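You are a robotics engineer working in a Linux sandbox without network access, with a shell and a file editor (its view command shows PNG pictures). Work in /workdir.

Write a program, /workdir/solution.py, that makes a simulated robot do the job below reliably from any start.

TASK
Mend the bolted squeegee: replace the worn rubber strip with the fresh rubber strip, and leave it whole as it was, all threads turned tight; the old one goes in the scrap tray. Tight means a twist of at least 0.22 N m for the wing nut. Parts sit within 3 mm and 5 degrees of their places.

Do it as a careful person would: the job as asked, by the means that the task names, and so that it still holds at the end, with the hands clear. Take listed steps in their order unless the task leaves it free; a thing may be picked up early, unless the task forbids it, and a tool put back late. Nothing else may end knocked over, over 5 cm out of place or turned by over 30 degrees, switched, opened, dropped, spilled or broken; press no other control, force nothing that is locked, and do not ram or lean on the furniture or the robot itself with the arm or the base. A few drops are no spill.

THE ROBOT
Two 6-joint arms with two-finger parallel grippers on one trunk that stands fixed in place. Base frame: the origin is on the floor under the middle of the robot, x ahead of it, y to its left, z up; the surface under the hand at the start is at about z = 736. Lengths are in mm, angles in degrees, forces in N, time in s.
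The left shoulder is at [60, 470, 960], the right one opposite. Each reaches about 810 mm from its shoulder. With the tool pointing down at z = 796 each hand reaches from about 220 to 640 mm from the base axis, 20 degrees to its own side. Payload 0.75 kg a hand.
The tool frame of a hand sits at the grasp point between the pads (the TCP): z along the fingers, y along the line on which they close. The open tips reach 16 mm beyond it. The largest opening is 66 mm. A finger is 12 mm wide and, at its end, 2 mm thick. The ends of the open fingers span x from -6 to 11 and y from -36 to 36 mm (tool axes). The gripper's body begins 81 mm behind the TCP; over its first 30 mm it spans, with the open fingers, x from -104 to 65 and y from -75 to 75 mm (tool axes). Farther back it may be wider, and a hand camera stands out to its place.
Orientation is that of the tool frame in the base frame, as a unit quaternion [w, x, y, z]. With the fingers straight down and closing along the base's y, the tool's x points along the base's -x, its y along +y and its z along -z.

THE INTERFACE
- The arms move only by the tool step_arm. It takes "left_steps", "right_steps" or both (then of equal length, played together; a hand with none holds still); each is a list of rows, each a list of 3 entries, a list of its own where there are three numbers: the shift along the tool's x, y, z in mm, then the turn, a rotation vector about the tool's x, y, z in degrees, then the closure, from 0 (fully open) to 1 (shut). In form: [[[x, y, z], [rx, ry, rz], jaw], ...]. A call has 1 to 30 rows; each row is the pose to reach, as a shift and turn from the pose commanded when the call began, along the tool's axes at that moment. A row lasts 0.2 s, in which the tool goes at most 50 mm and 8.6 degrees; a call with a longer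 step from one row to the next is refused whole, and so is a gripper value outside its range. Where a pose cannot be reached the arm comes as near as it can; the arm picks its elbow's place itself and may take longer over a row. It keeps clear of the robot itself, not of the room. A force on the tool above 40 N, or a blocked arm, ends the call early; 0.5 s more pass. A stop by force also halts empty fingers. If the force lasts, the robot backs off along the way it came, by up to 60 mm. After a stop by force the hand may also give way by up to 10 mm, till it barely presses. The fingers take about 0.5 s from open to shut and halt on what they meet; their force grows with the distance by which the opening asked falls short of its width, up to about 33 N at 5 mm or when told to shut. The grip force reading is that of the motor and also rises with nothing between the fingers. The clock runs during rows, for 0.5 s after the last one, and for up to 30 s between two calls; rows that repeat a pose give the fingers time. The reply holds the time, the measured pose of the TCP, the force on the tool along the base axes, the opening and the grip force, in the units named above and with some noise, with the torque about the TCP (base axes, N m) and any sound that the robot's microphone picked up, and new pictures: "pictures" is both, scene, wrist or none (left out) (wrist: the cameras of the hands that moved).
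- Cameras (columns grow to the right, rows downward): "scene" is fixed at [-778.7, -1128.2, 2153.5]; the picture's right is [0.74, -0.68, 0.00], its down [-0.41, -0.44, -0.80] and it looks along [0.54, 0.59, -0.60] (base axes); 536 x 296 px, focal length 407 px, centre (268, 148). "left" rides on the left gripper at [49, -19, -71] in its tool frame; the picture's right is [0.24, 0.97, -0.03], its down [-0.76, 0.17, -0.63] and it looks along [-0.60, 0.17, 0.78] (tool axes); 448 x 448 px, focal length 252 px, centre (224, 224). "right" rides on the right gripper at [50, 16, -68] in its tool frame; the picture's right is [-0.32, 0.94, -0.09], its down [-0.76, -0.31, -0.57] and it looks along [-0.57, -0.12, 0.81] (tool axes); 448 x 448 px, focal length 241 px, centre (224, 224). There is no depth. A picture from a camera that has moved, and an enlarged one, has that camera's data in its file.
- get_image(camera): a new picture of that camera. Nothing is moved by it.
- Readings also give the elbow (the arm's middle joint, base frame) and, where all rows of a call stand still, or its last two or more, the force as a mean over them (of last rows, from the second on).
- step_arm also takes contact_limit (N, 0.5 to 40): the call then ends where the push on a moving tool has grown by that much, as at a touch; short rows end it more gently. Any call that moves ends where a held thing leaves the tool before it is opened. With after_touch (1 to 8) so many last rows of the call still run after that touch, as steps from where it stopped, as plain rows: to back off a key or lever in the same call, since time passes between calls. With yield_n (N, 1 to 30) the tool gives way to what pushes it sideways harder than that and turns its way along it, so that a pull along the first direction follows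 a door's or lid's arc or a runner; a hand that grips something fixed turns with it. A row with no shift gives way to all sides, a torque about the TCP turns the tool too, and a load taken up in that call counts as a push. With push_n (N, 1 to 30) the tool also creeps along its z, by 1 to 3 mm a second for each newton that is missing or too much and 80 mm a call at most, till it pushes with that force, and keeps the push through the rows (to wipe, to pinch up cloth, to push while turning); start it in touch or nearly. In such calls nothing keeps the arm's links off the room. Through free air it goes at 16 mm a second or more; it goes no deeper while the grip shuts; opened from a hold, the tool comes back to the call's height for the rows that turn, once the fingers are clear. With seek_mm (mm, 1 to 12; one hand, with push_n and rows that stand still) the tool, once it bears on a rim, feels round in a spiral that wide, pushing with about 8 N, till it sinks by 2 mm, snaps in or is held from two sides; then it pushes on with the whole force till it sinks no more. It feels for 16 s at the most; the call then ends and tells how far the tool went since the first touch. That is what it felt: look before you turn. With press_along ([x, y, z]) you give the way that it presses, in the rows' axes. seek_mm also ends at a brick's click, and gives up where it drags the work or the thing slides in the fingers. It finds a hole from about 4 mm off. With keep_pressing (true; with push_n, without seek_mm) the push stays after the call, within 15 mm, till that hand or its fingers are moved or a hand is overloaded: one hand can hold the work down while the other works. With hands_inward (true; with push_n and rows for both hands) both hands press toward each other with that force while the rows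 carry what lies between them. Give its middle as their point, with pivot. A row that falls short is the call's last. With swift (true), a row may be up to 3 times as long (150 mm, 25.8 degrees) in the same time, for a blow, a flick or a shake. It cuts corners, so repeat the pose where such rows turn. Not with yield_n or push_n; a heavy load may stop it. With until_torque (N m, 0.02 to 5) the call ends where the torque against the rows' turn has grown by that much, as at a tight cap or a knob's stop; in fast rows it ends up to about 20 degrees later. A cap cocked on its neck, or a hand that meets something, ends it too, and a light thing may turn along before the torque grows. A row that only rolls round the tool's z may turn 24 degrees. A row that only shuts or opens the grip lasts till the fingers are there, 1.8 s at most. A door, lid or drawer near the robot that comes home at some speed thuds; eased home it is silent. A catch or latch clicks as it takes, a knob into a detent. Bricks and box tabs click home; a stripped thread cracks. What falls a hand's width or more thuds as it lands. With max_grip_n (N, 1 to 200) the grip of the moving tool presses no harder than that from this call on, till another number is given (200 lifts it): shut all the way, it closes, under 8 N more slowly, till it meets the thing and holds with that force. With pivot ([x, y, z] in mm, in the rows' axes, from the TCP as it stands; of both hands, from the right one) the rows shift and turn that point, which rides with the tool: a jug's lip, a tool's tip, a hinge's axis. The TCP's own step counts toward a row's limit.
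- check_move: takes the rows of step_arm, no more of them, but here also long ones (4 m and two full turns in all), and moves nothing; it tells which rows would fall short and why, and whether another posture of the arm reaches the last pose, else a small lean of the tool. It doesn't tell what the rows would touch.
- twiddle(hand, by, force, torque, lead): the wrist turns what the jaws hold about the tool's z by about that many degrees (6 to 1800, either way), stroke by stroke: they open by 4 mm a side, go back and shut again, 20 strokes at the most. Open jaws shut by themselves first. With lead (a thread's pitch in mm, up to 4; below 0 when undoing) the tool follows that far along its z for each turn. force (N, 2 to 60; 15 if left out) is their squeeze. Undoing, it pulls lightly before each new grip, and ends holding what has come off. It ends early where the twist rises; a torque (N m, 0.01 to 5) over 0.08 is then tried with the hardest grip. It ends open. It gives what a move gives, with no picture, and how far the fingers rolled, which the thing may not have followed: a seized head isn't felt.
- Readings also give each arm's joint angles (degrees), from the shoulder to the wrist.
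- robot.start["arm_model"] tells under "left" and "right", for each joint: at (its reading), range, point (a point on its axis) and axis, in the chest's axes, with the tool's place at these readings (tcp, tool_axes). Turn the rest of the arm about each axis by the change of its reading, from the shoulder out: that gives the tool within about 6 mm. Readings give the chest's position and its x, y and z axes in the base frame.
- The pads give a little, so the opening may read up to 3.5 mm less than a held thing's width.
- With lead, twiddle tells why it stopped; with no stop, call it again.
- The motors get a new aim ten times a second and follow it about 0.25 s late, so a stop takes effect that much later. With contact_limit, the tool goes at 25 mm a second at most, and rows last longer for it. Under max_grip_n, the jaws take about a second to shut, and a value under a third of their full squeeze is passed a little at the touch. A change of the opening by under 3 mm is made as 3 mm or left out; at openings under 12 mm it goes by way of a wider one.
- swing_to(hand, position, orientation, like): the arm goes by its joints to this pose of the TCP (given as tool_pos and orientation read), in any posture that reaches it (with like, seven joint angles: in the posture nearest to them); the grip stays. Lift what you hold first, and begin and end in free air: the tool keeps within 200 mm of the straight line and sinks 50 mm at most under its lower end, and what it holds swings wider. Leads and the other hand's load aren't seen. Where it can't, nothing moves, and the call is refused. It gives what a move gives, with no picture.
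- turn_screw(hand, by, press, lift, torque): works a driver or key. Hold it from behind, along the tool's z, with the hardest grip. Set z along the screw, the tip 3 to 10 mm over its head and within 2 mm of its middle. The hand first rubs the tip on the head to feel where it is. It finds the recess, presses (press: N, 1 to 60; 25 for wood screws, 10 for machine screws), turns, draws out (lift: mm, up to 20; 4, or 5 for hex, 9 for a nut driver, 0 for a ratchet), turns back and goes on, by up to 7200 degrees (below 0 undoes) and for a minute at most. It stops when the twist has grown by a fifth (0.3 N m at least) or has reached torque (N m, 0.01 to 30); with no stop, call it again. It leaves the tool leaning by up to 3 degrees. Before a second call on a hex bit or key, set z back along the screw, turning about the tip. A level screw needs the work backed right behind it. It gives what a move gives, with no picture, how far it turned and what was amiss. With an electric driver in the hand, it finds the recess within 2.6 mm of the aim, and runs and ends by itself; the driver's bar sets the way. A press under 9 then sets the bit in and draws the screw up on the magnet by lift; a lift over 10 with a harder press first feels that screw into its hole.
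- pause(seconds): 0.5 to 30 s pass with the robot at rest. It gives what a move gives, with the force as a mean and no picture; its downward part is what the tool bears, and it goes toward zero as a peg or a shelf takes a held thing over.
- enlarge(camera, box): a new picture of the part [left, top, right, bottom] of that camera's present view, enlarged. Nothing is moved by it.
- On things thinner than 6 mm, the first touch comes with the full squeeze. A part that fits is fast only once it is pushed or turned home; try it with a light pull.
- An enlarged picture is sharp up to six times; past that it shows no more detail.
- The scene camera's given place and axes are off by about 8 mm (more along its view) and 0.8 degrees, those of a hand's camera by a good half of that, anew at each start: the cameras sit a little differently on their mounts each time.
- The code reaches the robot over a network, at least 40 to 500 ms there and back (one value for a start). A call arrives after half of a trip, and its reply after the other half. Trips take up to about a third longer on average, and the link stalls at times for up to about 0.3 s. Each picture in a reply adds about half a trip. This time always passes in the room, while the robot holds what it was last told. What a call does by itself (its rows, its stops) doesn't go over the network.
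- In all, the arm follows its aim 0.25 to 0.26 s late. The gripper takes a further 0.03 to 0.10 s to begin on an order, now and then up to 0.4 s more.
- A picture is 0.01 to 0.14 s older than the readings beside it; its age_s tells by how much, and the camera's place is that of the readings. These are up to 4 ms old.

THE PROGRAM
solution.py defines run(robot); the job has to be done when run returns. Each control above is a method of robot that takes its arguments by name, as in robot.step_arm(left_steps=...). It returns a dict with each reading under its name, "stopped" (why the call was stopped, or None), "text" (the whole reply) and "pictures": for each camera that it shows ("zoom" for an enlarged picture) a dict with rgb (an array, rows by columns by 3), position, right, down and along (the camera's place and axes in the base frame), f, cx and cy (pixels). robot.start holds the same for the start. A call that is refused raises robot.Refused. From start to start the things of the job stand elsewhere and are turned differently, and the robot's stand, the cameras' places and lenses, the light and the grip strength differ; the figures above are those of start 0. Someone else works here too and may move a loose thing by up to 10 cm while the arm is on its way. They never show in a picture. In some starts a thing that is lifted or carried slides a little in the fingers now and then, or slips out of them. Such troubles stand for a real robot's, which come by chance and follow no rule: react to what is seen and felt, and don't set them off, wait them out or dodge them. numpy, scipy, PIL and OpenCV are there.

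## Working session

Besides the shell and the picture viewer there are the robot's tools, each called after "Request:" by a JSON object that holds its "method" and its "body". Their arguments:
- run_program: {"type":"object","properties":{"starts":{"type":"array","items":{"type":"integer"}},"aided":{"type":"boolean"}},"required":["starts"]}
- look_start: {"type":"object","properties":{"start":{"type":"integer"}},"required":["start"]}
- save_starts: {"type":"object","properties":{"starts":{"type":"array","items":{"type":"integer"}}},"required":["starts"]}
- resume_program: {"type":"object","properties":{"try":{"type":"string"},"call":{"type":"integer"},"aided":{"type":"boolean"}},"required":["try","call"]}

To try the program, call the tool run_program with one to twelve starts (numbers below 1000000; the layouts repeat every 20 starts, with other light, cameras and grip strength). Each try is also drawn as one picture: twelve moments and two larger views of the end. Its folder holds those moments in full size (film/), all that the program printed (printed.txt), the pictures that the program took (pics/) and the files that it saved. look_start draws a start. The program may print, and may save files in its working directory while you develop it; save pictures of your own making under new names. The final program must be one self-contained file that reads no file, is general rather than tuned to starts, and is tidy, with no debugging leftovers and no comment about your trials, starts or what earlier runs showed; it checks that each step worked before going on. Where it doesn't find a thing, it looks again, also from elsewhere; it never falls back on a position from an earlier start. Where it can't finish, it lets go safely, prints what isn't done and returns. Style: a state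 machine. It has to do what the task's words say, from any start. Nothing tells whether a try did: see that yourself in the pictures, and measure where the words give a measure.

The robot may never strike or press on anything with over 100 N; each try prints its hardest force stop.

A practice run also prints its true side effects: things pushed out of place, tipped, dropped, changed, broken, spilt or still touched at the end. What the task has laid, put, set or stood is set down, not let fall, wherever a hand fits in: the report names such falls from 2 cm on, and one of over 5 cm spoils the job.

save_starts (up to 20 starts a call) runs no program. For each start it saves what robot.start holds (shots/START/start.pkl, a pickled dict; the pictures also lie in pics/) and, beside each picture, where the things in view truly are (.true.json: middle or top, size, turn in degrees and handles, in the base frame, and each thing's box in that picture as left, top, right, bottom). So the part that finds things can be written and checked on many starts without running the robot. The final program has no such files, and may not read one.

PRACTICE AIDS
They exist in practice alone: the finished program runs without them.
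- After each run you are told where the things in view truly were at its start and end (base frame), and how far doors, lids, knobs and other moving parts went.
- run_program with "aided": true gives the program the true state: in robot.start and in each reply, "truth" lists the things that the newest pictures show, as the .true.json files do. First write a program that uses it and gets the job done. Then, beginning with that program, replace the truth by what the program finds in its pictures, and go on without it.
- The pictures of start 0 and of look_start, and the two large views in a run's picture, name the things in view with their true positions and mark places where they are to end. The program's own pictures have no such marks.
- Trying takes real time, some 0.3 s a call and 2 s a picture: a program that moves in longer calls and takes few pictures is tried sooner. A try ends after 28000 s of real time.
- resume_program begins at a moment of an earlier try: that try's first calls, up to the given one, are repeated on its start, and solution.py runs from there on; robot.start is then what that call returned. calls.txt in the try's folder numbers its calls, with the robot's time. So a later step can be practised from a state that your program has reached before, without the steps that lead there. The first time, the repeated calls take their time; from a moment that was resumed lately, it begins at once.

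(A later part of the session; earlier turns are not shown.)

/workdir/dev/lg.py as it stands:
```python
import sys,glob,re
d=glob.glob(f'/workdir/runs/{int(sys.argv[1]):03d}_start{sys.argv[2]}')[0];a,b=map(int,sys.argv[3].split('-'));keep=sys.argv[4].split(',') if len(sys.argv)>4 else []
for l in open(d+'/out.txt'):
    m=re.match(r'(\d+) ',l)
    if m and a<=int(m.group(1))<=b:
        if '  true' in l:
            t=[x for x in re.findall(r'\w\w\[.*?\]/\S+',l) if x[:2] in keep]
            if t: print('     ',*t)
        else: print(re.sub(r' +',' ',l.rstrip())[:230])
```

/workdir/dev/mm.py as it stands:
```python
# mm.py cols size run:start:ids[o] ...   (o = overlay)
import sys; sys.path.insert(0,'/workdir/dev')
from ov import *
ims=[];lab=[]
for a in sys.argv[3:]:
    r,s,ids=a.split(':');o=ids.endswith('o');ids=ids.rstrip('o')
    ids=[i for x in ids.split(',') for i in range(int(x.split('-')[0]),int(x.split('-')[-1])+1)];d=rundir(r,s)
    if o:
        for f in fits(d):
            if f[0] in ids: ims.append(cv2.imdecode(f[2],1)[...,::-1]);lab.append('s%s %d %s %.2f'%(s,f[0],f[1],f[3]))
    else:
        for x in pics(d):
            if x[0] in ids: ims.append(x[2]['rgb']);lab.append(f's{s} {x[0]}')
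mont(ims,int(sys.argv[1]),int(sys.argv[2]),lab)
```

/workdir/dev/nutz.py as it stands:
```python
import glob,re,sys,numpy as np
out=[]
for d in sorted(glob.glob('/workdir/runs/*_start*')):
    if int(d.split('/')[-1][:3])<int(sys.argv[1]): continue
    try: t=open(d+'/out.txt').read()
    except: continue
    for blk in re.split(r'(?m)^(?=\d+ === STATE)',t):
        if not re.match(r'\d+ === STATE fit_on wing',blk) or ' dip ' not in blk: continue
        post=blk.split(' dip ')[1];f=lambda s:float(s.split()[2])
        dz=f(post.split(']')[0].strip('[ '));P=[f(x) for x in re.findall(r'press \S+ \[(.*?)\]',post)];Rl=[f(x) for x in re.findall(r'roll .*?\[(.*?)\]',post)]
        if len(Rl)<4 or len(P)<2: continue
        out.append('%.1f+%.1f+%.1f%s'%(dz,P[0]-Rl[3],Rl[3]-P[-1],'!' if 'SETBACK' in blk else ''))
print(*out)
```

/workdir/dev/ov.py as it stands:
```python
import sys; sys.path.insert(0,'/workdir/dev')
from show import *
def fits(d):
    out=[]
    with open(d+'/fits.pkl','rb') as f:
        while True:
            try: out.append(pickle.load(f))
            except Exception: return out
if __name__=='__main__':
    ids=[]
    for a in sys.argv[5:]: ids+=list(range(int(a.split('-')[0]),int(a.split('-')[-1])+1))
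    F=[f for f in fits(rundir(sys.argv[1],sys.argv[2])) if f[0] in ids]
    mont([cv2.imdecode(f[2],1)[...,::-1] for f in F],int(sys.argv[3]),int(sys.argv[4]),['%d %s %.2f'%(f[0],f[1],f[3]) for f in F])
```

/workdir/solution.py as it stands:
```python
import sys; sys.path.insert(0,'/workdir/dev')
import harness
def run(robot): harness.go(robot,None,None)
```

Request:
{"method": "run_program", "body": {"starts": [111,117,114,113,103,120,121,122,124,126,127,128], "aided": true}}

```text
start 111: the program ran to its end; ended at 2341 s after 1362 calls; force stops 0; side effects: none; picture: runs/056_start111/film.png
truly, at the start (base frame, mm): bolted squeegee middle [408.0, 100.0, 765.0], turned -69.0 degrees; fresh rubber strip middle [421.0, 407.0, 767.0], turned -92.0 degrees; clamp bar middle [381.0, 90.0, 770.0], turned -69.0 degrees; wing nut middle [357.0, 151.0, 783.0], turned -69.0 degrees; wing nut middle [381.0, 90.0, 784.0], turned -157.0 degrees; wing nut middle [405.0, 28.0, 783.0], turned -69.0 degrees; worn rubber strip middle [371.0, 85.0, 762.0], turned -69.0 degrees; scrap top [505.0, -180.0, 750.0], turned -86.0 degrees; squeegee parts board middle [521.0, 403.0, 756.0], turned -92.0 degrees; scrap tray middle [505.0, -180.0, 761.0], turned -86.0 degrees; leaflet middle [797.0, 127.0, 879.0], turned -93.0 degrees
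truly, at the end (base frame, mm): bolted squeegee middle [407.0, 105.0, 765.0], turned -72.0 degrees; fresh rubber strip middle [369.0, 94.0, 762.0], turned -72.0 degrees; clamp bar middle [380.0, 97.0, 770.0], turned -72.0 degrees; wing nut middle [360.0, 160.0, 783.0], turned -20.0 degrees; wing nut middle [380.0, 97.0, 783.0], turned 169.0 degrees; wing nut middle [400.0, 34.0, 783.0], turned -16.0 degrees; worn rubber strip middle [506.0, -182.0, 754.0], turned 94.0 degrees; scrap top [510.0, -179.0, 750.0], turned -86.0 degrees; squeegee parts board middle [521.0, 403.0, 756.0], turned -92.0 degrees; scrap tray middle [510.0, -179.0, 761.0], turned -86.0 degrees
755 fit_on: clamp bar does not go onto the studs; 795 fit_on: clamp bar does not go onto the studs; Done: the fresh strip is clamped, the wing nuts are tight an

start 117: the program ran to its end; ended at 1670 s after 1260 calls; force stops 0; side effects: none; picture: runs/056_start117/film.png
truly, at the start (base frame, mm): bolted squeegee middle [346.0, 103.0, 762.0], turned -72.0 degrees; fresh rubber strip middle [303.0, 391.0, 764.0], turned -89.0 degrees; clamp bar middle [316.0, 93.0, 767.0], turned -72.0 degrees; wing nut middle [294.0, 162.0, 783.0], turned 39.0 degrees; wing nut middle [317.0, 93.0, 783.0], turned 92.0 degrees; wing nut middle [339.0, 24.0, 784.0], turned -136.0 degrees; worn rubber strip middle [305.0, 89.0, 758.0], turned -72.0 degrees; scrap top [392.0, -184.0, 745.0], turned -109.0 degrees; scrap tray middle [392.0, -184.0, 756.0], turned -109.0 degrees; squeegee parts board middle [412.0, 392.0, 752.0], turned -89.0 degrees; leaflet middle [710.0, 140.0, 874.0], turned -92.0 degrees
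truly, at the end (base frame, mm): bolted squeegee middle [324.0, 119.0, 762.0], turned -67.0 degrees; fresh rubber strip middle [284.0, 102.0, 758.0], turned -67.0 degrees; clamp bar middle [295.0, 107.0, 767.0], turned -67.0 degrees; wing nut middle [266.0, 174.0, 782.0], turned 45.0 degrees; wing nut middle [295.0, 107.0, 782.0], turned 123.0 degrees; wing nut middle [324.0, 40.0, 782.0], turned -94.0 degrees; worn rubber strip middle [394.0, -185.0, 750.0], turned 71.0 degrees; scrap top [399.0, -182.0, 745.0], turned -109.0 degrees; squeegee parts board middle [412.0, 392.0, 752.0], turned -89.0 degrees; scrap tray middle [399.0, -182.0, 756.0], turned -109.0 degrees
688 fit_on: wing nut does not go onto the studs; 722 fit_on: wing nut binds on the studs; 1078 fit_on: wing nut does not go onto the studs; Done: the fresh strip is clamped, the wing nuts are tight an

start 114: the program ran to its end; ended at 2144 s after 1262 calls; force stops 0; side effects: none; picture: runs/056_start114/film.png
truly, at the start (base frame, mm): bolted squeegee middle [352.0, 179.0, 751.0], turned -82.0 degrees; fresh rubber strip middle [237.0, 462.0, 753.0], turned -84.0 degrees; clamp bar middle [324.0, 175.0, 755.0], turned -82.0 degrees; wing nut middle [315.0, 240.0, 771.0], turned -87.0 degrees; wing nut middle [324.0, 175.0, 769.0], turned 62.0 degrees; wing nut middle [334.0, 110.0, 769.0], turned -82.0 degrees; worn rubber strip middle [313.0, 174.0, 747.0], turned -82.0 degrees; scrap top [352.0, -89.0, 736.0], turned -89.0 degrees; squeegee parts board middle [335.0, 472.0, 741.0], turned -84.0 degrees; scrap tray middle [352.0, -89.0, 746.0], turned -89.0 degrees; leaflet middle [643.0, 261.0, 865.0], turned -84.0 degrees
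truly, at the end (base frame, mm): bolted squeegee middle [349.0, 182.0, 751.0], turned -87.0 degrees; fresh rubber strip middle [309.0, 180.0, 747.0], turned -87.0 degrees; clamp bar middle [320.0, 181.0, 755.0], turned -87.0 degrees; wing nut middle [317.0, 246.0, 769.0], turned -170.0 degrees; wing nut middle [321.0, 181.0, 769.0], turned 25.0 degrees; wing nut middle [324.0, 115.0, 769.0], turned -162.0 degrees; worn rubber strip middle [350.0, -94.0, 740.0], turned 91.0 degrees; scrap top [350.0, -88.0, 736.0], turned -89.0 degrees; squeegee parts board middle [335.0, 472.0, 741.0], turned -84.0 degrees; leaflet middle [643.0, 261.0, 865.0], turned -84.0 degrees; scrap tray middle [350.0, -88.0, 746.0], turned -89.0 degrees
Done: the fresh strip is clamped, the wing nuts are tight an

start 113: the program ran to its end; ended at 2099 s after 1260 calls; force stops 0; side effects: none; picture: runs/056_start113/film.png
truly, at the start (base frame, mm): bolted squeegee middle [456.0, 86.0, 760.0], turned -68.0 degrees; fresh rubber strip middle [415.0, 407.0, 762.0], turned -86.0 degrees; clamp bar middle [427.0, 74.0, 765.0], turned -68.0 degrees; wing nut middle [427.0, 74.0, 781.0], turned 22.0 degrees; wing nut middle [454.0, 7.0, 781.0], turned -145.0 degrees; worn rubber strip middle [415.0, 70.0, 757.0], turned -68.0 degrees; scrap top [528.0, -178.0, 743.0], turned -95.0 degrees; squeegee parts board middle [524.0, 413.0, 750.0], turned -86.0 degrees; scrap tray middle [528.0, -178.0, 754.0], turned -95.0 degrees; leaflet middle [821.0, 191.0, 872.0], turned -88.0 degrees
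truly, at the end (base frame, mm): bolted squeegee middle [419.0, 127.0, 760.0], turned -69.0 degrees; fresh rubber strip middle [378.0, 111.0, 756.0], turned -69.0 degrees; clamp bar middle [389.0, 116.0, 765.0], turned -69.0 degrees; wing nut middle [364.0, 184.0, 780.0], turned -163.0 degrees; wing nut middle [390.0, 116.0, 780.0], turned -157.0 degrees; wing nut middle [416.0, 48.0, 780.0], turned -163.0 degrees; worn rubber strip middle [526.0, -181.0, 748.0], turned 85.0 degrees; scrap top [525.0, -177.0, 743.0], turned -96.0 degrees; squeegee parts board middle [524.0, 413.0, 750.0], turned -86.0 degrees; scrap tray middle [525.0, -177.0, 754.0], turned -96.0 degrees
706 fit_on: fresh strip binds on the studs; Done: the fresh strip is clamped, the wing nuts are tight an

start 103: the program ran to its end; ended at 1714 s after 1155 calls; force stops 0; side effects: none; picture: runs/056_start103/film.png
truly, at the start (base frame, mm): bolted squeegee middle [376.0, 126.0, 754.0], turned -67.0 degrees; fresh rubber strip middle [364.0, 425.0, 756.0], turned -88.0 degrees; clamp bar middle [350.0, 115.0, 759.0], turned -67.0 degrees; wing nut middle [324.0, 175.0, 772.0], turned -67.0 degrees; wing nut middle [350.0, 115.0, 773.0], turned 48.0 degrees; wing nut middle [376.0, 54.0, 772.0], turned -67.0 degrees; worn rubber strip middle [339.0, 110.0, 751.0], turned -67.0 degrees; scrap top [445.0, -141.0, 739.0], turned -99.0 degrees; scrap tray middle [445.0, -141.0, 750.0], turned -99.0 degrees; squeegee parts board middle [463.0, 429.0, 745.0], turned -88.0 degrees
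truly, at the end (base frame, mm): bolted squeegee middle [370.0, 135.0, 754.0], turned -74.0 degrees; fresh rubber strip middle [332.0, 124.0, 751.0], turned -74.0 degrees; clamp bar middle [342.0, 127.0, 759.0], turned -74.0 degrees; wing nut middle [324.0, 190.0, 772.0], turned -127.0 degrees; wing nut middle [343.0, 127.0, 772.0], turned 8.0 degrees; wing nut middle [362.0, 63.0, 772.0], turned 46.0 degrees; worn rubber strip middle [444.0, -142.0, 743.0], turned 81.0 degrees; squeegee parts board middle [461.0, 431.0, 745.0], turned -87.0 degrees; scrap tray middle [448.0, -141.0, 750.0], turned -100.0 degrees
813 pick: wing nut is not where it was; Done: the fresh strip is clamped, the wing nuts are tight an

start 120: the program ran to its end; ended at 1973 s after 1251 calls; force stops 0; side effects: none; picture: runs/056_start120/film.png
truly, at the start (base frame, mm): bolted squeegee middle [403.0, 166.0, 756.0], turned -98.0 degrees; fresh rubber strip middle [338.0, 451.0, 758.0], turned -96.0 degrees; clamp bar middle [373.0, 170.0, 761.0], turned -97.0 degrees; wing nut middle [382.0, 241.0, 776.0], turned -98.0 degrees; wing nut middle [373.0, 170.0, 777.0], turned -23.0 degrees; wing nut middle [364.0, 100.0, 777.0], turned -13.0 degrees; worn rubber strip middle [361.0, 172.0, 753.0], turned -97.0 degrees; scrap top [362.0, -98.0, 740.0], turned -108.0 degrees; scrap tray middle [362.0, -98.0, 750.0], turned -108.0 degrees; squeegee parts board middle [445.0, 440.0, 746.0], turned -96.0 degrees
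truly, at the end (base frame, mm): bolted squeegee middle [404.0, 160.0, 756.0], turned -110.0 degrees; fresh rubber strip middle [364.0, 175.0, 753.0], turned -111.0 degrees; clamp bar middle [376.0, 171.0, 761.0], turned -110.0 degrees; wing nut middle [400.0, 238.0, 776.0], turned -96.0 degrees; wing nut middle [375.0, 171.0, 776.0], turned 97.0 degrees; wing nut middle [351.0, 104.0, 776.0], turned -89.0 degrees; squeegee parts board middle [445.0, 440.0, 746.0], turned -96.0 degrees; scrap tray middle [358.0, -99.0, 750.0], turned -108.0 degrees
Done: the fresh strip is clamped, the wing nuts are tight an

start 121: the program ran to its end; ended at 2305 s after 1443 calls; force stops 0; side effects: none; picture: runs/056_start121/film.png
truly, at the start (base frame, mm): bolted squeegee middle [430.0, 34.0, 751.0], turned -126.0 degrees; fresh rubber strip middle [395.0, 336.0, 753.0], turned -94.0 degrees; clamp bar middle [405.0, 53.0, 756.0], turned -126.0 degrees; wing nut middle [448.0, 112.0, 772.0], turned 67.0 degrees; wing nut middle [405.0, 53.0, 772.0], turned -126.0 degrees; wing nut middle [361.0, -7.0, 772.0], turned -7.0 degrees; worn rubber strip middle [394.0, 60.0, 747.0], turned -126.0 degrees; scrap top [469.0, -267.0, 734.0], turned -84.0 degrees; squeegee parts board middle [505.0, 328.0, 741.0], turned -94.0 degrees; scrap tray middle [469.0, -267.0, 745.0], turned -84.0 degrees; leaflet middle [781.0, 76.0, 863.0], turned -93.0 degrees
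truly, at the end (base frame, mm): bolted squeegee middle [413.0, 52.0, 751.0], turned -128.0 degrees; fresh rubber strip middle [377.0, 79.0, 747.0], turned -128.0 degrees; clamp bar middle [388.0, 70.0, 756.0], turned -128.0 degrees; wing nut middle [434.0, 129.0, 771.0], turned 70.0 degrees; wing nut middle [388.0, 72.0, 771.0], turned 70.0 degrees; wing nut middle [342.0, 14.0, 771.0], turned 51.0 degrees; worn rubber strip middle [469.0, -267.0, 739.0], turned 96.0 degrees; scrap top [469.0, -267.0, 734.0], turned -84.0 degrees; squeegee parts board middle [505.0, 328.0, 741.0], turned -94.0 degrees; scrap tray middle [469.0, -267.0, 745.0], turned -84.0 degrees
643 pick: worn strip binds on the studs; 694 pick: worn strip binds on the studs; 878 pick: wing nut is not where it was; Done: the fresh strip is clamped, the wing nuts are tight an

start 122: the program ran to its end; ended at 2563 s after 1455 calls; force stops 0; side effects: none; picture: runs/056_start122/film.png
truly, at the start (base frame, mm): bolted squeegee middle [437.0, 70.0, 758.0], turned -97.0 degrees; fresh rubber strip middle [394.0, 345.0, 760.0], turned -94.0 degrees; clamp bar middle [406.0, 74.0, 763.0], turned -97.0 degrees; wing nut middle [416.0, 144.0, 778.0], turned 90.0 degrees; wing nut middle [407.0, 74.0, 778.0], turned 153.0 degrees; wing nut middle [398.0, 4.0, 778.0], turned 94.0 degrees; worn rubber strip middle [394.0, 76.0, 754.0], turned -97.0 degrees; scrap top [429.0, -253.0, 741.0], turned -100.0 degrees; scrap tray middle [429.0, -253.0, 752.0], turned -100.0 degrees; squeegee parts board middle [500.0, 338.0, 747.0], turned -94.0 degrees
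truly, at the end (base frame, mm): bolted squeegee middle [490.0, 360.0, 778.0], turned -52.0 degrees; fresh rubber strip middle [456.0, 334.0, 774.0], turned -51.0 degrees; clamp bar middle [465.0, 341.0, 782.0], turned -51.0 degrees; wing nut middle [449.0, 423.0, 780.0], turned -35.0 degrees; wing nut middle [466.0, 341.0, 797.0], turned -95.0 degrees; worn rubber strip middle [424.0, -254.0, 746.0], turned 79.0 degrees; scrap tray middle [428.0, -253.0, 752.0], turned -100.0 degrees; squeegee parts board middle [499.0, 357.0, 747.0], turned -98.0 degrees
1033 fit_on: wing nut does not go onto the studs; 1073 fit_on: wing nut does not go onto the studs; 1111 fit_on: wing nut binds on the studs; 1147 pick: fingers shut on 12 mm, not on 35 mm; 1156 pick: wing nut is not where it was; 1169 pick: wing nut is not where it was; 1198 pick: fingers shut on 13 mm, not on 35 mm; 1207 pick: wing nut is not where it was; 1236 fit_on: squeegee is not where it was; 1451 park: parts board is not where it was; Not done: the wing nut is not fast in its place.

start 124: the program ran to its end; ended at 1925 s after 1290 calls; force stops 0; side effects: none; picture: runs/056_start124/film.png
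truly, at the start (base frame, mm): bolted squeegee middle [380.0, 146.0, 760.0], turned -84.0 degrees; fresh rubber strip middle [417.0, 387.0, 762.0], turned -93.0 degrees; clamp bar middle [352.0, 143.0, 764.0], turned -84.0 degrees; wing nut middle [345.0, 209.0, 778.0], turned -84.0 degrees; wing nut middle [352.0, 143.0, 778.0], turned 74.0 degrees; wing nut middle [359.0, 77.0, 778.0], turned -84.0 degrees; worn rubber strip middle [341.0, 142.0, 756.0], turned -84.0 degrees; scrap top [459.0, -194.0, 744.0], turned -106.0 degrees; scrap tray middle [459.0, -194.0, 755.0], turned -106.0 degrees; squeegee parts board middle [516.0, 381.0, 750.0], turned -93.0 degrees
truly, at the end (base frame, mm): bolted squeegee middle [385.0, 144.0, 760.0], turned -89.0 degrees; fresh rubber strip middle [345.0, 142.0, 756.0], turned -88.0 degrees; clamp bar middle [356.0, 143.0, 764.0], turned -89.0 degrees; wing nut middle [355.0, 209.0, 778.0], turned 105.0 degrees; wing nut middle [356.0, 143.0, 778.0], turned -64.0 degrees; wing nut middle [358.0, 77.0, 778.0], turned 145.0 degrees; worn rubber strip middle [458.0, -196.0, 749.0], turned 75.0 degrees; squeegee parts board middle [516.0, 381.0, 750.0], turned -93.0 degrees; scrap tray middle [459.0, -194.0, 755.0], turned -106.0 degrees
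1054 tighten: wing nut is not yet tight; Done: the fresh strip is clamped, the wing nuts are tight an

start 126: the program ran to its end; ended at 1950 s after 1300 calls; force stops 0; side effects: none; picture: runs/056_start126/film.png
truly, at the start (base frame, mm): bolted squeegee middle [411.0, 94.0, 750.0], turned -143.0 degrees; fresh rubber strip middle [405.0, 332.0, 752.0], turned -93.0 degrees; clamp bar middle [394.0, 116.0, 755.0], turned -143.0 degrees; wing nut middle [446.0, 155.0, 770.0], turned 104.0 degrees; wing nut middle [394.0, 116.0, 769.0], turned -64.0 degrees; wing nut middle [342.0, 77.0, 768.0], turned -143.0 degrees; worn rubber strip middle [387.0, 125.0, 747.0], turned -143.0 degrees; scrap top [443.0, -277.0, 735.0], turned -105.0 degrees; squeegee parts board middle [502.0, 327.0, 741.0], turned -93.0 degrees; scrap tray middle [443.0, -277.0, 746.0], turned -105.0 degrees
truly, at the end (base frame, mm): bolted squeegee middle [410.0, 92.0, 750.0], turned -145.0 degrees; fresh rubber strip middle [388.0, 125.0, 747.0], turned -146.0 degrees; clamp bar middle [395.0, 115.0, 755.0], turned -145.0 degrees; wing nut middle [448.0, 152.0, 768.0], turned 161.0 degrees; wing nut middle [394.0, 115.0, 768.0], turned 153.0 degrees; wing nut middle [341.0, 78.0, 768.0], turned -30.0 degrees; worn rubber strip middle [440.0, -280.0, 739.0], turned -105.0 degrees; scrap tray middle [440.0, -275.0, 746.0], turned -104.0 degrees; squeegee parts board middle [502.0, 327.0, 741.0], turned -93.0 degrees
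856 tighten: wing nut is not yet tight; Done: the fresh strip is clamped, the wing nuts are tight an

start 127: the program ran to its end; ended at 1847 s after 1288 calls; force stops 0; side effects: none; picture: runs/056_start127/film.png
truly, at the start (base frame, mm): bolted squeegee middle [350.0, 106.0, 766.0], turned -100.0 degrees; fresh rubber strip middle [364.0, 429.0, 768.0], turned -92.0 degrees; clamp bar middle [319.0, 112.0, 772.0], turned -100.0 degrees; wing nut middle [319.0, 112.0, 788.0], turned 39.0 degrees; wing nut middle [306.0, 40.0, 787.0], turned -100.0 degrees; worn rubber strip middle [307.0, 114.0, 763.0], turned -100.0 degrees; scrap top [507.0, -186.0, 749.0], turned -90.0 degrees; squeegee parts board middle [474.0, 426.0, 756.0], turned -92.0 degrees; scrap tray middle [507.0, -186.0, 760.0], turned -90.0 degrees; leaflet middle [743.0, 168.0, 878.0], turned -91.0 degrees
truly, at the end (base frame, mm): bolted squeegee middle [336.0, 112.0, 766.0], turned -106.0 degrees; fresh rubber strip middle [294.0, 125.0, 763.0], turned -107.0 degrees; clamp bar middle [305.0, 121.0, 772.0], turned -106.0 degrees; wing nut middle [326.0, 191.0, 787.0], turned 76.0 degrees; wing nut middle [306.0, 121.0, 787.0], turned -92.0 degrees; wing nut middle [285.0, 51.0, 787.0], turned 77.0 degrees; worn rubber strip middle [506.0, -187.0, 754.0], turned 89.0 degrees; scrap top [507.0, -183.0, 749.0], turned -90.0 degrees; squeegee parts board middle [474.0, 426.0, 756.0], turned -92.0 degrees; scrap tray middle [507.0, -183.0, 760.0], turned -90.0 degrees
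567 park: ped in row 6 (left hand): the held t; Done: the fresh strip is clamped, the wing nuts are tight an

start 128: the program ran to its end; ended at 1709 s after 1284 calls; force stops 0; side effects: none; picture: runs/056_start128/film.png
truly, at the start (base frame, mm): bolted squeegee middle [407.0, 35.0, 755.0], turned -123.0 degrees; fresh rubber strip middle [396.0, 347.0, 757.0], turned -95.0 degrees; clamp bar middle [383.0, 50.0, 760.0], turned -123.0 degrees; wing nut middle [419.0, 106.0, 775.0], turned -159.0 degrees; wing nut middle [383.0, 50.0, 774.0], turned 129.0 degrees; wing nut middle [347.0, -5.0, 775.0], turned 134.0 degrees; worn rubber strip middle [374.0, 56.0, 752.0], turned -123.0 degrees; scrap top [437.0, -241.0, 740.0], turned -112.0 degrees; scrap tray middle [437.0, -241.0, 751.0], turned -112.0 degrees; squeegee parts board middle [495.0, 339.0, 746.0], turned -95.0 degrees
truly, at the end (base frame, mm): bolted squeegee middle [391.0, 46.0, 755.0], turned -131.0 degrees; fresh rubber strip middle [361.0, 72.0, 752.0], turned -130.0 degrees; clamp bar middle [370.0, 66.0, 760.0], turned -131.0 degrees; wing nut middle [413.0, 115.0, 774.0], turned 176.0 degrees; wing nut middle [370.0, 65.0, 774.0], turned 176.0 degrees; wing nut middle [327.0, 15.0, 774.0], turned -7.0 degrees; worn rubber strip middle [430.0, -247.0, 745.0], turned 68.0 degrees; scrap top [435.0, -240.0, 740.0], turned -112.0 degrees; squeegee parts board middle [495.0, 339.0, 746.0], turned -95.0 degrees; scrap tray middle [435.0, -240.0, 751.0], turned -112.0 degrees
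56 unscrew: fingers shut on 12 mm, not on 32 mm; Done: the fresh strip is clamped, the wing nuts are tight an
```

```bash
cd /workdir; cp dev/final_054.py solution.py; python3 dev/nutz.py 56; python3 dev/lg.py 056 122 1003-1112 bo | grep -v "move\|roll -\?[24] \|STATE rec\| r grip" | cut -c1-130 | awk '!(/bo\[/ && $0==p){print} /bo\[/{p=$0}'
```

```text
1.1+4.7+0.2 3.8+0.2+2.3 1.0+1.5+-0.1 1.8+0.0+1.2 2.8+0.1+1.2 -1.2+5.1+0.9 4.8+0.2+1.3 1.4+0.2+2.1 0.9+0.7+0.7 2.0+0.0+1.2 3.2+0.1+1.2 3.0+0.1+1.0 0.5+0.0+0.2! 1.3+0.3+0.1! 3.3+0.1+1.2 1.7+0.0+0.6! 1.6+0.8+0.9 3.6+0.0+0.9 2.8+0.1+1.2 3.6+0.0+1.4 1.9+0.1+0.7 3.4+0.0+0.9 5.1+0.1+0.7 0.4+3.3+0.4 0.1+0.5+-0.2! 1.3+0.0+0.3! 0.9+0.0+0.4! 3.0+0.1+0.3 1.5+0.0+0.5 1.8+0.1+0.9 1.8+0.1+1.0 4.6+0.0+0.9 4.3+0.0+1.5 0.8+0.7+0.3 2.7+0.0+1.5 4.7+0.0+0.8 0.9+0.0+1.2 4.2+0.0+1.4 -0.0+0.1+1.1
      bo[411, 107, 758]/-97/0
1004 SEE wing nut 0.88 [582.5 412.2 770.3] h 175.3 d [ 0.2 0.5 -0. -0.4 0.1 0.1] loc [-0.2 0.1 24.3]
1004 === STATE fit_on wing nut
1008 SEE wing nut 0.72 [391.6 178.5 792.4] h 172.7 d [ 0. 0. 0. -0.1 -0.1 -0.1] loc [-0.2 0.1 24.3]
1009 SEE squeegee 0.95 [382.7 109.7 734.6] h -7.2 d [-0. 1.4 0.2 -0. -0.5 -0. ]
1011 l settle 1 [-0.4 -0.4 0.9 -0.1 -0. -0.3]
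1012 SEE wing nut 0.72 [392. 180.5 782.2] h 172.9 d [-0. 0. -0. -0.1 0.1 -0.2] loc [-0.2 0.1 24.3]
1012 SEE squeegee 0.90 [382.6 109.8 734.7] h -7.2 d [-0.1 0.1 0.1 -0. -0.6 -0. ]
1016 l settle 4 [-0.4 0.1 0.2 0.2 -0.4 -0.1]
1017 SEE wing nut 0.75 [391.8 180. 779.1] h 172.7 d [ 0. 0.1 0. 0. -0.1 -0.2] loc [-0.2 0.2 24.3]
1017 SEE squeegee 0.89 [382.4 109.7 734.5] h -7.2 d [-0.2 -0.1 -0.2 -0.1 -0.6 0. ]
1020 l settle 3 [ 0. 0.1 -0.2 0.4 -0.3 0.1]
1021 dip [ 0.4 0.2 0.1 -0.1 -0.8 -0.2]
1022 press 4.0 [390.5 179.9 798.2]
1027 roll 175 q5 -138 [392.1 182.7 797.9] 33.3
1028 press 0 [392. 182.5 797.9]
1029 SEE wing nut 0.84 [390.8 182.9 773.7] h -0.7 d [-0.7 -0. 0.1 -0. -0.1 0.2] loc [-0.9 0.2 24.2]
1029 SEE squeegee 0.79 [382.8 108.3 736.4] h -7.5 d [ 0.4 -1.3 1.9 0.2 -0.1 -0.3]
1031 SEE squeegee 0.72 FAIL [383. 108.3 736.1] h -7.3 d [ 0.3 0. -0.3 0.2 -0.1 0.2]
1031 SEE squeegee 0.72 [383. 108.3 736.1] h -7.3 d [ 0.3 0. -0.3 0.2 -0.1 0.2]
1033 SEE squeegee 0.78 [382.6 109.1 734.8] h -7.2 d [-0.4 0.8 -1.3 0. -0.3 0.1]
1033 !!! SETBACK fit_on the wing nut does not go onto the studs
1038 === STATE fit_on wing nut
1042 SEE wing nut 0.79 [390.5 180.8 792.3] h -152.5 d [-0. -0.1 0.1 -0.1 -0.3 -0. ] loc [-0.8 0.1 24.2]
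1043 SEE squeegee 0.88 [381.9 109.5 735.5] h -7.1 d [-0.8 0.4 0.7 0. -0.1 0.2]
1047 l settle 3 [0.1 0.2 0.1 0.2 0.1 0.3]
1048 SEE wing nut 0.79 [390.5 179.6 784. ] h -152.6 d [-0. 0. 0.1 -0.1 0.2 -0. ] loc [-0.8 0.2 24.1]
1048 SEE squeegee 0.90 [381.6 108.9 735.6] h -7.3 d [-0.2 -0.6 0.1 -0. 0.1 -0.2]
1049 l settle 1 [ 0.5 -0.1 0.9 0.4 -0.2 0.1]
1050 SEE wing nut 0.72 FAIL [390. 179.3 779.3] h -152.9 d [-0. 0.1 0. -0. -0.3 -0.3] loc [-0.8 0.2 24.1]
1050 SEE wing nut 0.74 [389.5 178.7 780.8] h -152.5 d [-0.5 -0.5 1.6 0.2 -0.9 0.1] loc [-0.1 0. 22.5]
1050 SEE squeegee 0.91 [381.3 109. 735.8] h -7.4 d [-0.3 0. 0.2 -0. 0.1 -0.1]
1060 l settle 10 [-0.3 0.6 -1.8 -0.3 0.5 0.2]
1061 dip [ 0.5 -0.7 1.3 -0.9 -0.2 0.3]
1062 press 4.0 [390.3 179.8 797.2]
1067 roll 175 q5 -104 [392.3 182.9 796.9] 33.3
1068 press 0 [392.3 182.7 796.9]
1069 SEE wing nut 0.86 [391.2 183. 774.5] h 33.3 d [-0.4 -0.3 0.1 -0.4 0.5 0.3] loc [-0.6 0. 22.4]
1069 SEE squeegee 0.67 FAIL [383. 108.3 735.6] h -7.0 d [ 1.7 -0.7 -0.2 0. -0.2 0.4]
1069 SEE squeegee 0.67 [383. 108.3 735.6] h -7.0 d [ 1.7 -0.7 -0.2 0. -0.2 0.4]
1071 SEE squeegee 0.65 FAIL [383. 108. 735.5] h -7.0 d [-0. -0.3 -0.1 0. -0.2 0. ]
1071 SEE squeegee 0.65 [383. 108. 735.5] h -7.0 d [-0. -0.3 -0.1 0. -0.2 0. ]
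1073 SEE squeegee 0.89 [382.6 109.3 734.8] h -7.3 d [-0.4 1.3 -0.7 -0.1 -0.1 -0.3]
1073 !!! SETBACK fit_on the wing nut does not go onto the studs
1078 === STATE fit_on wing nut
1081 SEE wing nut 0.73 [390.8 180.3 792.7] h 162.6 d [-0. 0. -0. 0. -0.8 0.1] loc [-0.6 0. 22.4]
1082 SEE squeegee 0.94 [382.2 109.8 734.6] h -7.2 d [-0.4 0.5 -0.2 -0. -0.5 0.1]
1087 l settle 4 [ 0.4 -0.4 0.1 -0.1 -0.2 0. ]
1088 SEE wing nut 0.70 FAIL [390.8 180.8 783.2] h 162.7 d [ 0.2 0.2 0. -0. -0.2 0.1] loc [-0.6 0. 22.4]
1088 SEE wing nut 0.72 [390.5 180.8 783.9] h 162.6 d [-0.1 0.2 0.8 -0. -1. 0. ] loc [-0.4 0.2 21.6]
1088 SEE squeegee 0.94 [382.4 109.1 734.9] h -7.2 d [ 0.1 -0.7 0.3 -0.1 -0.6 0. ]
1089 l settle 1 [ 0.1 -0.2 0.2 -0.1 0.5 0. ]
1090 SEE wing nut 0.82 [391.3 179.8 779.2] h 162.4 d [-0. 0. -0. -0.1 0.3 -0.2] loc [-0.3 0.2 21.7]
1090 SEE squeegee 0.94 [382.1 109.2 735.1] h -7.2 d [-0.3 0.1 0.3 -0.1 -0.6 0. ]
1095 l settle 5 [-0.1 -0.1 0.8 0.3 0.2 0.1]
1096 dip [ 0.3 -1. 0.9 -0.2 -0.3 0.1]
1097 press 4.0 [390.8 180.7 794.7]
1102 roll 175 q5 -150 [391.8 182.2 794.4] 32.0
1103 press 0 [391.9 182.2 794.3]
      bo[406, 109, 758]/-95/0
1104 SEE wing nut 0.67 FAIL [389.6 183.7 773. ] h -10.4 d [-0.9 0.8 0.3 0. -2. 1.3] loc [-0.3 0.2 21.7]
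1104 SEE wing nut 0.83 [390.2 184.8 775. ] h -10.7 d [-0.3 1.8 2.3 6. 2.1 0.2] loc [-1.1 -1.6 19.5]
1104 SEE squeegee 0.66 FAIL [380.1 107.7 740.2] h -5.2 d [-2. -1.5 5. 0.3 -0.2 2. ]
1104 SEE squeegee 0.66 [380.1 107.7 740.2] h -5.2 d [-2. -1.5 5. 0.3 -0.2 2. ]
1106 SEE squeegee 0.59 FAIL [380.5 107. 742. ] h -5.1 d [ 0.4 -0.7 1.8 0.1 -0. 0.1]
1106 SEE squeegee 0.59 [380.5 107. 742. ] h -5.1 d [ 0.4 -0.7 1.8 0.1 -0. 0.1]
1108 SEE squeegee 0.71 FAIL [378.2 109.5 735.8] h -4.7 d [-2.2 2.5 -6.2 -0.3 -0.5 0.4]
1108 SEE squeegee 0.71 [378.2 109.5 735.8] h -4.7 d [-2.2 2.5 -6.2 -0.3 -0.5 0.4]
1111 !!! SETBACK fit_on the wing nut binds on the studs
```

```bash
cd /workdir; python3 dev/lg.py 056 122 1112-1240 bo,wi | grep -v "move\|roll -\?[24] \|STATE rec\| r grip\|FAIL" | sed 's/ d \[.*\] loc/ loc/; s/ d \[.*//' | cut -c1-130 | awk '!(/bo\[/ && $0==p){print} /bo\[/{p=$0}'; python3 dev/mm.py 4 330 56:122:1017,1029,1104,1118,1121,1146,1155,1230
```

```text
1116 l grip 57 56.8
      bo[406, 109, 758]/-95/0 wi[418, 183, 760]/-76/180 wi[376, 111, 777]/-139/0 wi[565, 253, 759]/-94/0
1120 SEE squeegee 0.95 [377.6 108.7 735.5] h -5.0
1120 SEE squeegee 0.95 [377.7 108.7 735.4] h -5.0
1122 SEE squeegee 0.95 [377.3 110. 734.7] h -5.0
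1124 SEE squeegee 0.95 [377.9 109.9 735.1] h -4.9
1126 SEE squeegee 0.95 [377. 108.8 735.4] h -5.0
1128 SEE wing nut 0.61 [420.8 180.7 756.7] h -8.8
1128 SEE wing nut 0.63 [420.9 180.6 756.6] h 171.3
1130 SEE wing nut 0.57 [420.8 181.1 756.4] h 169.8
1131 SEE squeegee 0.92 [377. 110. 735.4] h -4.9
1131 === STATE pick wing nut
1133 SEE wing nut 0.61 [421. 181.1 756.2] h 172.0
1136 SEE wing nut 0.58 [421.1 181.1 756.1] h -130.8
1146 l settle 10 [0.8 0.7 0.4 0. 0.1 0. ]
1147 l grip 0 11.6
1147 !!! SETBACK pick the fingers shut on 12 mm, not on 35 mm
1152 l grip 57 56.4
1153 === STATE pick wing nut
      bo[449, 115, 758]/-65/0 wi[421, 188, 760]/-44/180 wi[422, 102, 777]/-109/0 wi[562, 257, 759]/-95/0
1156 !!! SETBACK pick the wing nut is not where it was
1161 l grip 57 56.4
1164 SEE wing nut 0.76 [426.3 186. 745.5] h -125.0
1164 SEE wing nut 0.72 [426.2 186.1 745.5] h 55.0
1166 SEE wing nut 0.47 [427.1 185.9 745.9] h 60.9
1166 === STATE pick wing nut
1169 !!! SETBACK pick the wing nut is not where it was
1174 l grip 57 56.4
1177 SEE wing nut 0.66 [422.1 184.5 767.7] h 52.3
1177 SEE wing nut 0.59 [422. 184.9 767.6] h 52.2
1185 SEE wing nut 0.68 [423.4 184.2 757.4] h 33.5
1185 SEE wing nut 0.57 [423.5 184.2 757.3] h -146.1
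1187 SEE wing nut 0.58 [423.4 185.1 757.1] h -116.7
1187 === STATE pick wing nut
1189 SEE wing nut 0.59 [424.2 185.5 756.7] h -158.2
1192 SEE wing nut 0.57 [424.1 185.3 756.8] h -99.0
1197 l settle 5 [ 0. -0.1 -0.3 0.1 -0.3 -0.2]
1198 l grip 0 12.9
1198 !!! SETBACK pick the fingers shut on 13 mm, not on 35 mm
1203 l grip 57 56.8
1204 === STATE pick wing nut
      bo[491, 154, 758]/-29/0 wi[425, 197, 760]/-8/180 wi[476, 127, 777]/-73/0 wi[558, 267, 759]/-98/0
1207 !!! SETBACK pick the wing nut is not where it was
1212 l grip 57 56.8
1217 SEE wing nut 0.82 [477.8 123.8 766.8] h 16.6
1217 SEE wing nut 0.82 [477.9 123.7 766.5] h 16.5
1219 SEE wing nut 0.84 [477.6 123.9 766.1] h 16.5
1219 === STATE pick wing nut
1221 SEE wing nut 0.88 [477.6 124. 765.5] h 16.4
1224 SEE wing nut 0.88 [477.9 124.2 765. ] h 15.9
1227 l settle 3 [-0.2 -0.1 0.4 0. 0.3 0.1]
1228 l grip 0 33.3
      bo[486, 155, 773]/-29/3 wi[421, 199, 778]/-8/177 wi[472, 129, 793]/-73/3 wi[558, 267, 759]/-98/0
1230 SEE wing nut 0.85 [473.9 126. 781.1] h 16.6 loc [ 0.7 0.1 24.3]
1230 === STATE fit_on wing nut
      bo[404, 200, 781]/-63/2 wi[374, 272, 786]/-42/178 wi[377, 186, 802]/-107/2 wi[558, 267, 759]/-98/0
1234 SEE wing nut 0.87 [379.6 183.9 789.7] h -17.3 loc [ 0.8 0.1 24.4]
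1236 !!! SETBACK fit_on the squeegee is not where it was
```

```bash
cd /workdir; for a in "122 1008-1029" "122 1050-1069" "122 1090-1104" "117 660-722" "117 1050-1078"; do python3 dev/lg.py 056 $a bo,wi | grep "bo\[\|dip\|press" | cut -c1-100| tail -n 9; echo; done; python3 dev/mm.py 3 500 56:122:1009,1017,1029,1090o
```

```text
      bo[411, 107, 758]/-97/0 wi[389, 181, 806]/83/0 wi[381, 111, 777]/-141/0 wi[565, 253, 759]/-94/
      bo[411, 107, 758]/-97/0 wi[389, 181, 806]/83/0 wi[381, 111, 777]/-141/0 wi[565, 253, 759]/-94/
      bo[411, 107, 758]/-97/0 wi[389, 183, 796]/84/0 wi[381, 111, 777]/-141/0 wi[565, 253, 759]/-94/
      bo[411, 107, 758]/-97/0 wi[389, 182, 793]/84/0 wi[381, 111, 777]/-141/0 wi[565, 253, 759]/-94/
1021 dip [ 0.4 0.2 0.1 -0.1 -0.8 -0.2]
1022 press 4.0 [390.5 179.9 798.2]
1028 press 0 [392. 182.5 797.9]
      bo[411, 107, 758]/-97/0 wi[389, 185, 789]/-90/4 wi[380, 111, 777]/-141/0 wi[565, 253, 759]/-94

      bo[411, 107, 758]/-97/0 wi[387, 181, 794]/118/2 wi[380, 111, 777]/-141/0 wi[565, 253, 759]/-94
1061 dip [ 0.5 -0.7 1.3 -0.9 -0.2 0.3]
1062 press 4.0 [390.3 179.8 797.2]
1068 press 0 [392.3 182.7 796.9]
      bo[411, 107, 758]/-97/0 wi[390, 185, 788]/-56/5 wi[380, 111, 777]/-141/0 wi[565, 253, 759]/-94

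      bo[411, 107, 758]/-97/0 wi[389, 182, 792]/73/0 wi[380, 111, 777]/-141/0 wi[565, 253, 759]/-94/
1096 dip [ 0.3 -1. 0.9 -0.2 -0.3 0.1]
1097 press 4.0 [390.8 180.7 794.7]
1103 press 0 [391.9 182.2 794.3]
      bo[406, 109, 758]/-95/0 wi[390, 185, 788]/-102/13 wi[376, 111, 777]/-139/0 wi[565, 253, 759]/-

      bo[351, 109, 762]/-73/0 wi[484, 477, 763]/91/0 wi[321, 101, 811]/142/1 wi[486, 310, 763]/-91/0
      bo[351, 109, 762]/-73/0 wi[484, 477, 763]/91/0 wi[321, 101, 811]/142/1 wi[486, 310, 763]/-91/0
      bo[351, 109, 762]/-73/0 wi[484, 477, 763]/91/0 wi[321, 99, 802]/142/1 wi[486, 310, 763]/-91/0
      bo[351, 109, 762]/-73/0 wi[484, 477, 763]/91/0 wi[321, 99, 798]/143/0 wi[486, 310, 763]/-91/0
710 dip [-0. -0.2 1.3 -0.6 0.2 -0.1]
711 press 4.0 [326.8 99.1 799.9]
717 press 0 [326.2 99.2 799.5]
      bo[349, 112, 762]/-74/1 wi[484, 477, 763]/91/0 wi[319, 103, 788]/-32/1 wi[486, 310, 763]/-91/0
      bo[346, 112, 770]/-73/5 wi[484, 477, 763]/91/0 wi[318, 105, 799]/-32/5 wi[486, 310, 763]/-91/0

      bo[336, 122, 762]/-73/0 wi[285, 182, 782]/39/0 wi[307, 113, 782]/116/0 wi[326, 44, 803]/-108/1
      bo[336, 122, 762]/-73/0 wi[285, 182, 782]/39/0 wi[307, 113, 782]/116/0 wi[326, 45, 799]/-108/1
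1066 dip [ 0.2 -0.4 1.7 -0.8 -0.1 0.1]
1067 press 4.0 [332.7 41.6 804. ]
1073 press 0 [333.9 43.1 803.4]
      bo[336, 122, 762]/-73/0 wi[285, 182, 782]/39/0 wi[307, 113, 782]/116/0 wi[328, 46, 793]/77/1
      bo[336, 122, 762]/-73/0 wi[285, 182, 782]/39/0 wi[307, 113, 782]/116/0 wi[328, 46, 805]/77/1
      bo[336, 122, 762]/-73/0 wi[285, 182, 782]/39/0 wi[307, 113, 782]/116/0 wi[293, 54, 804]/77/1
```

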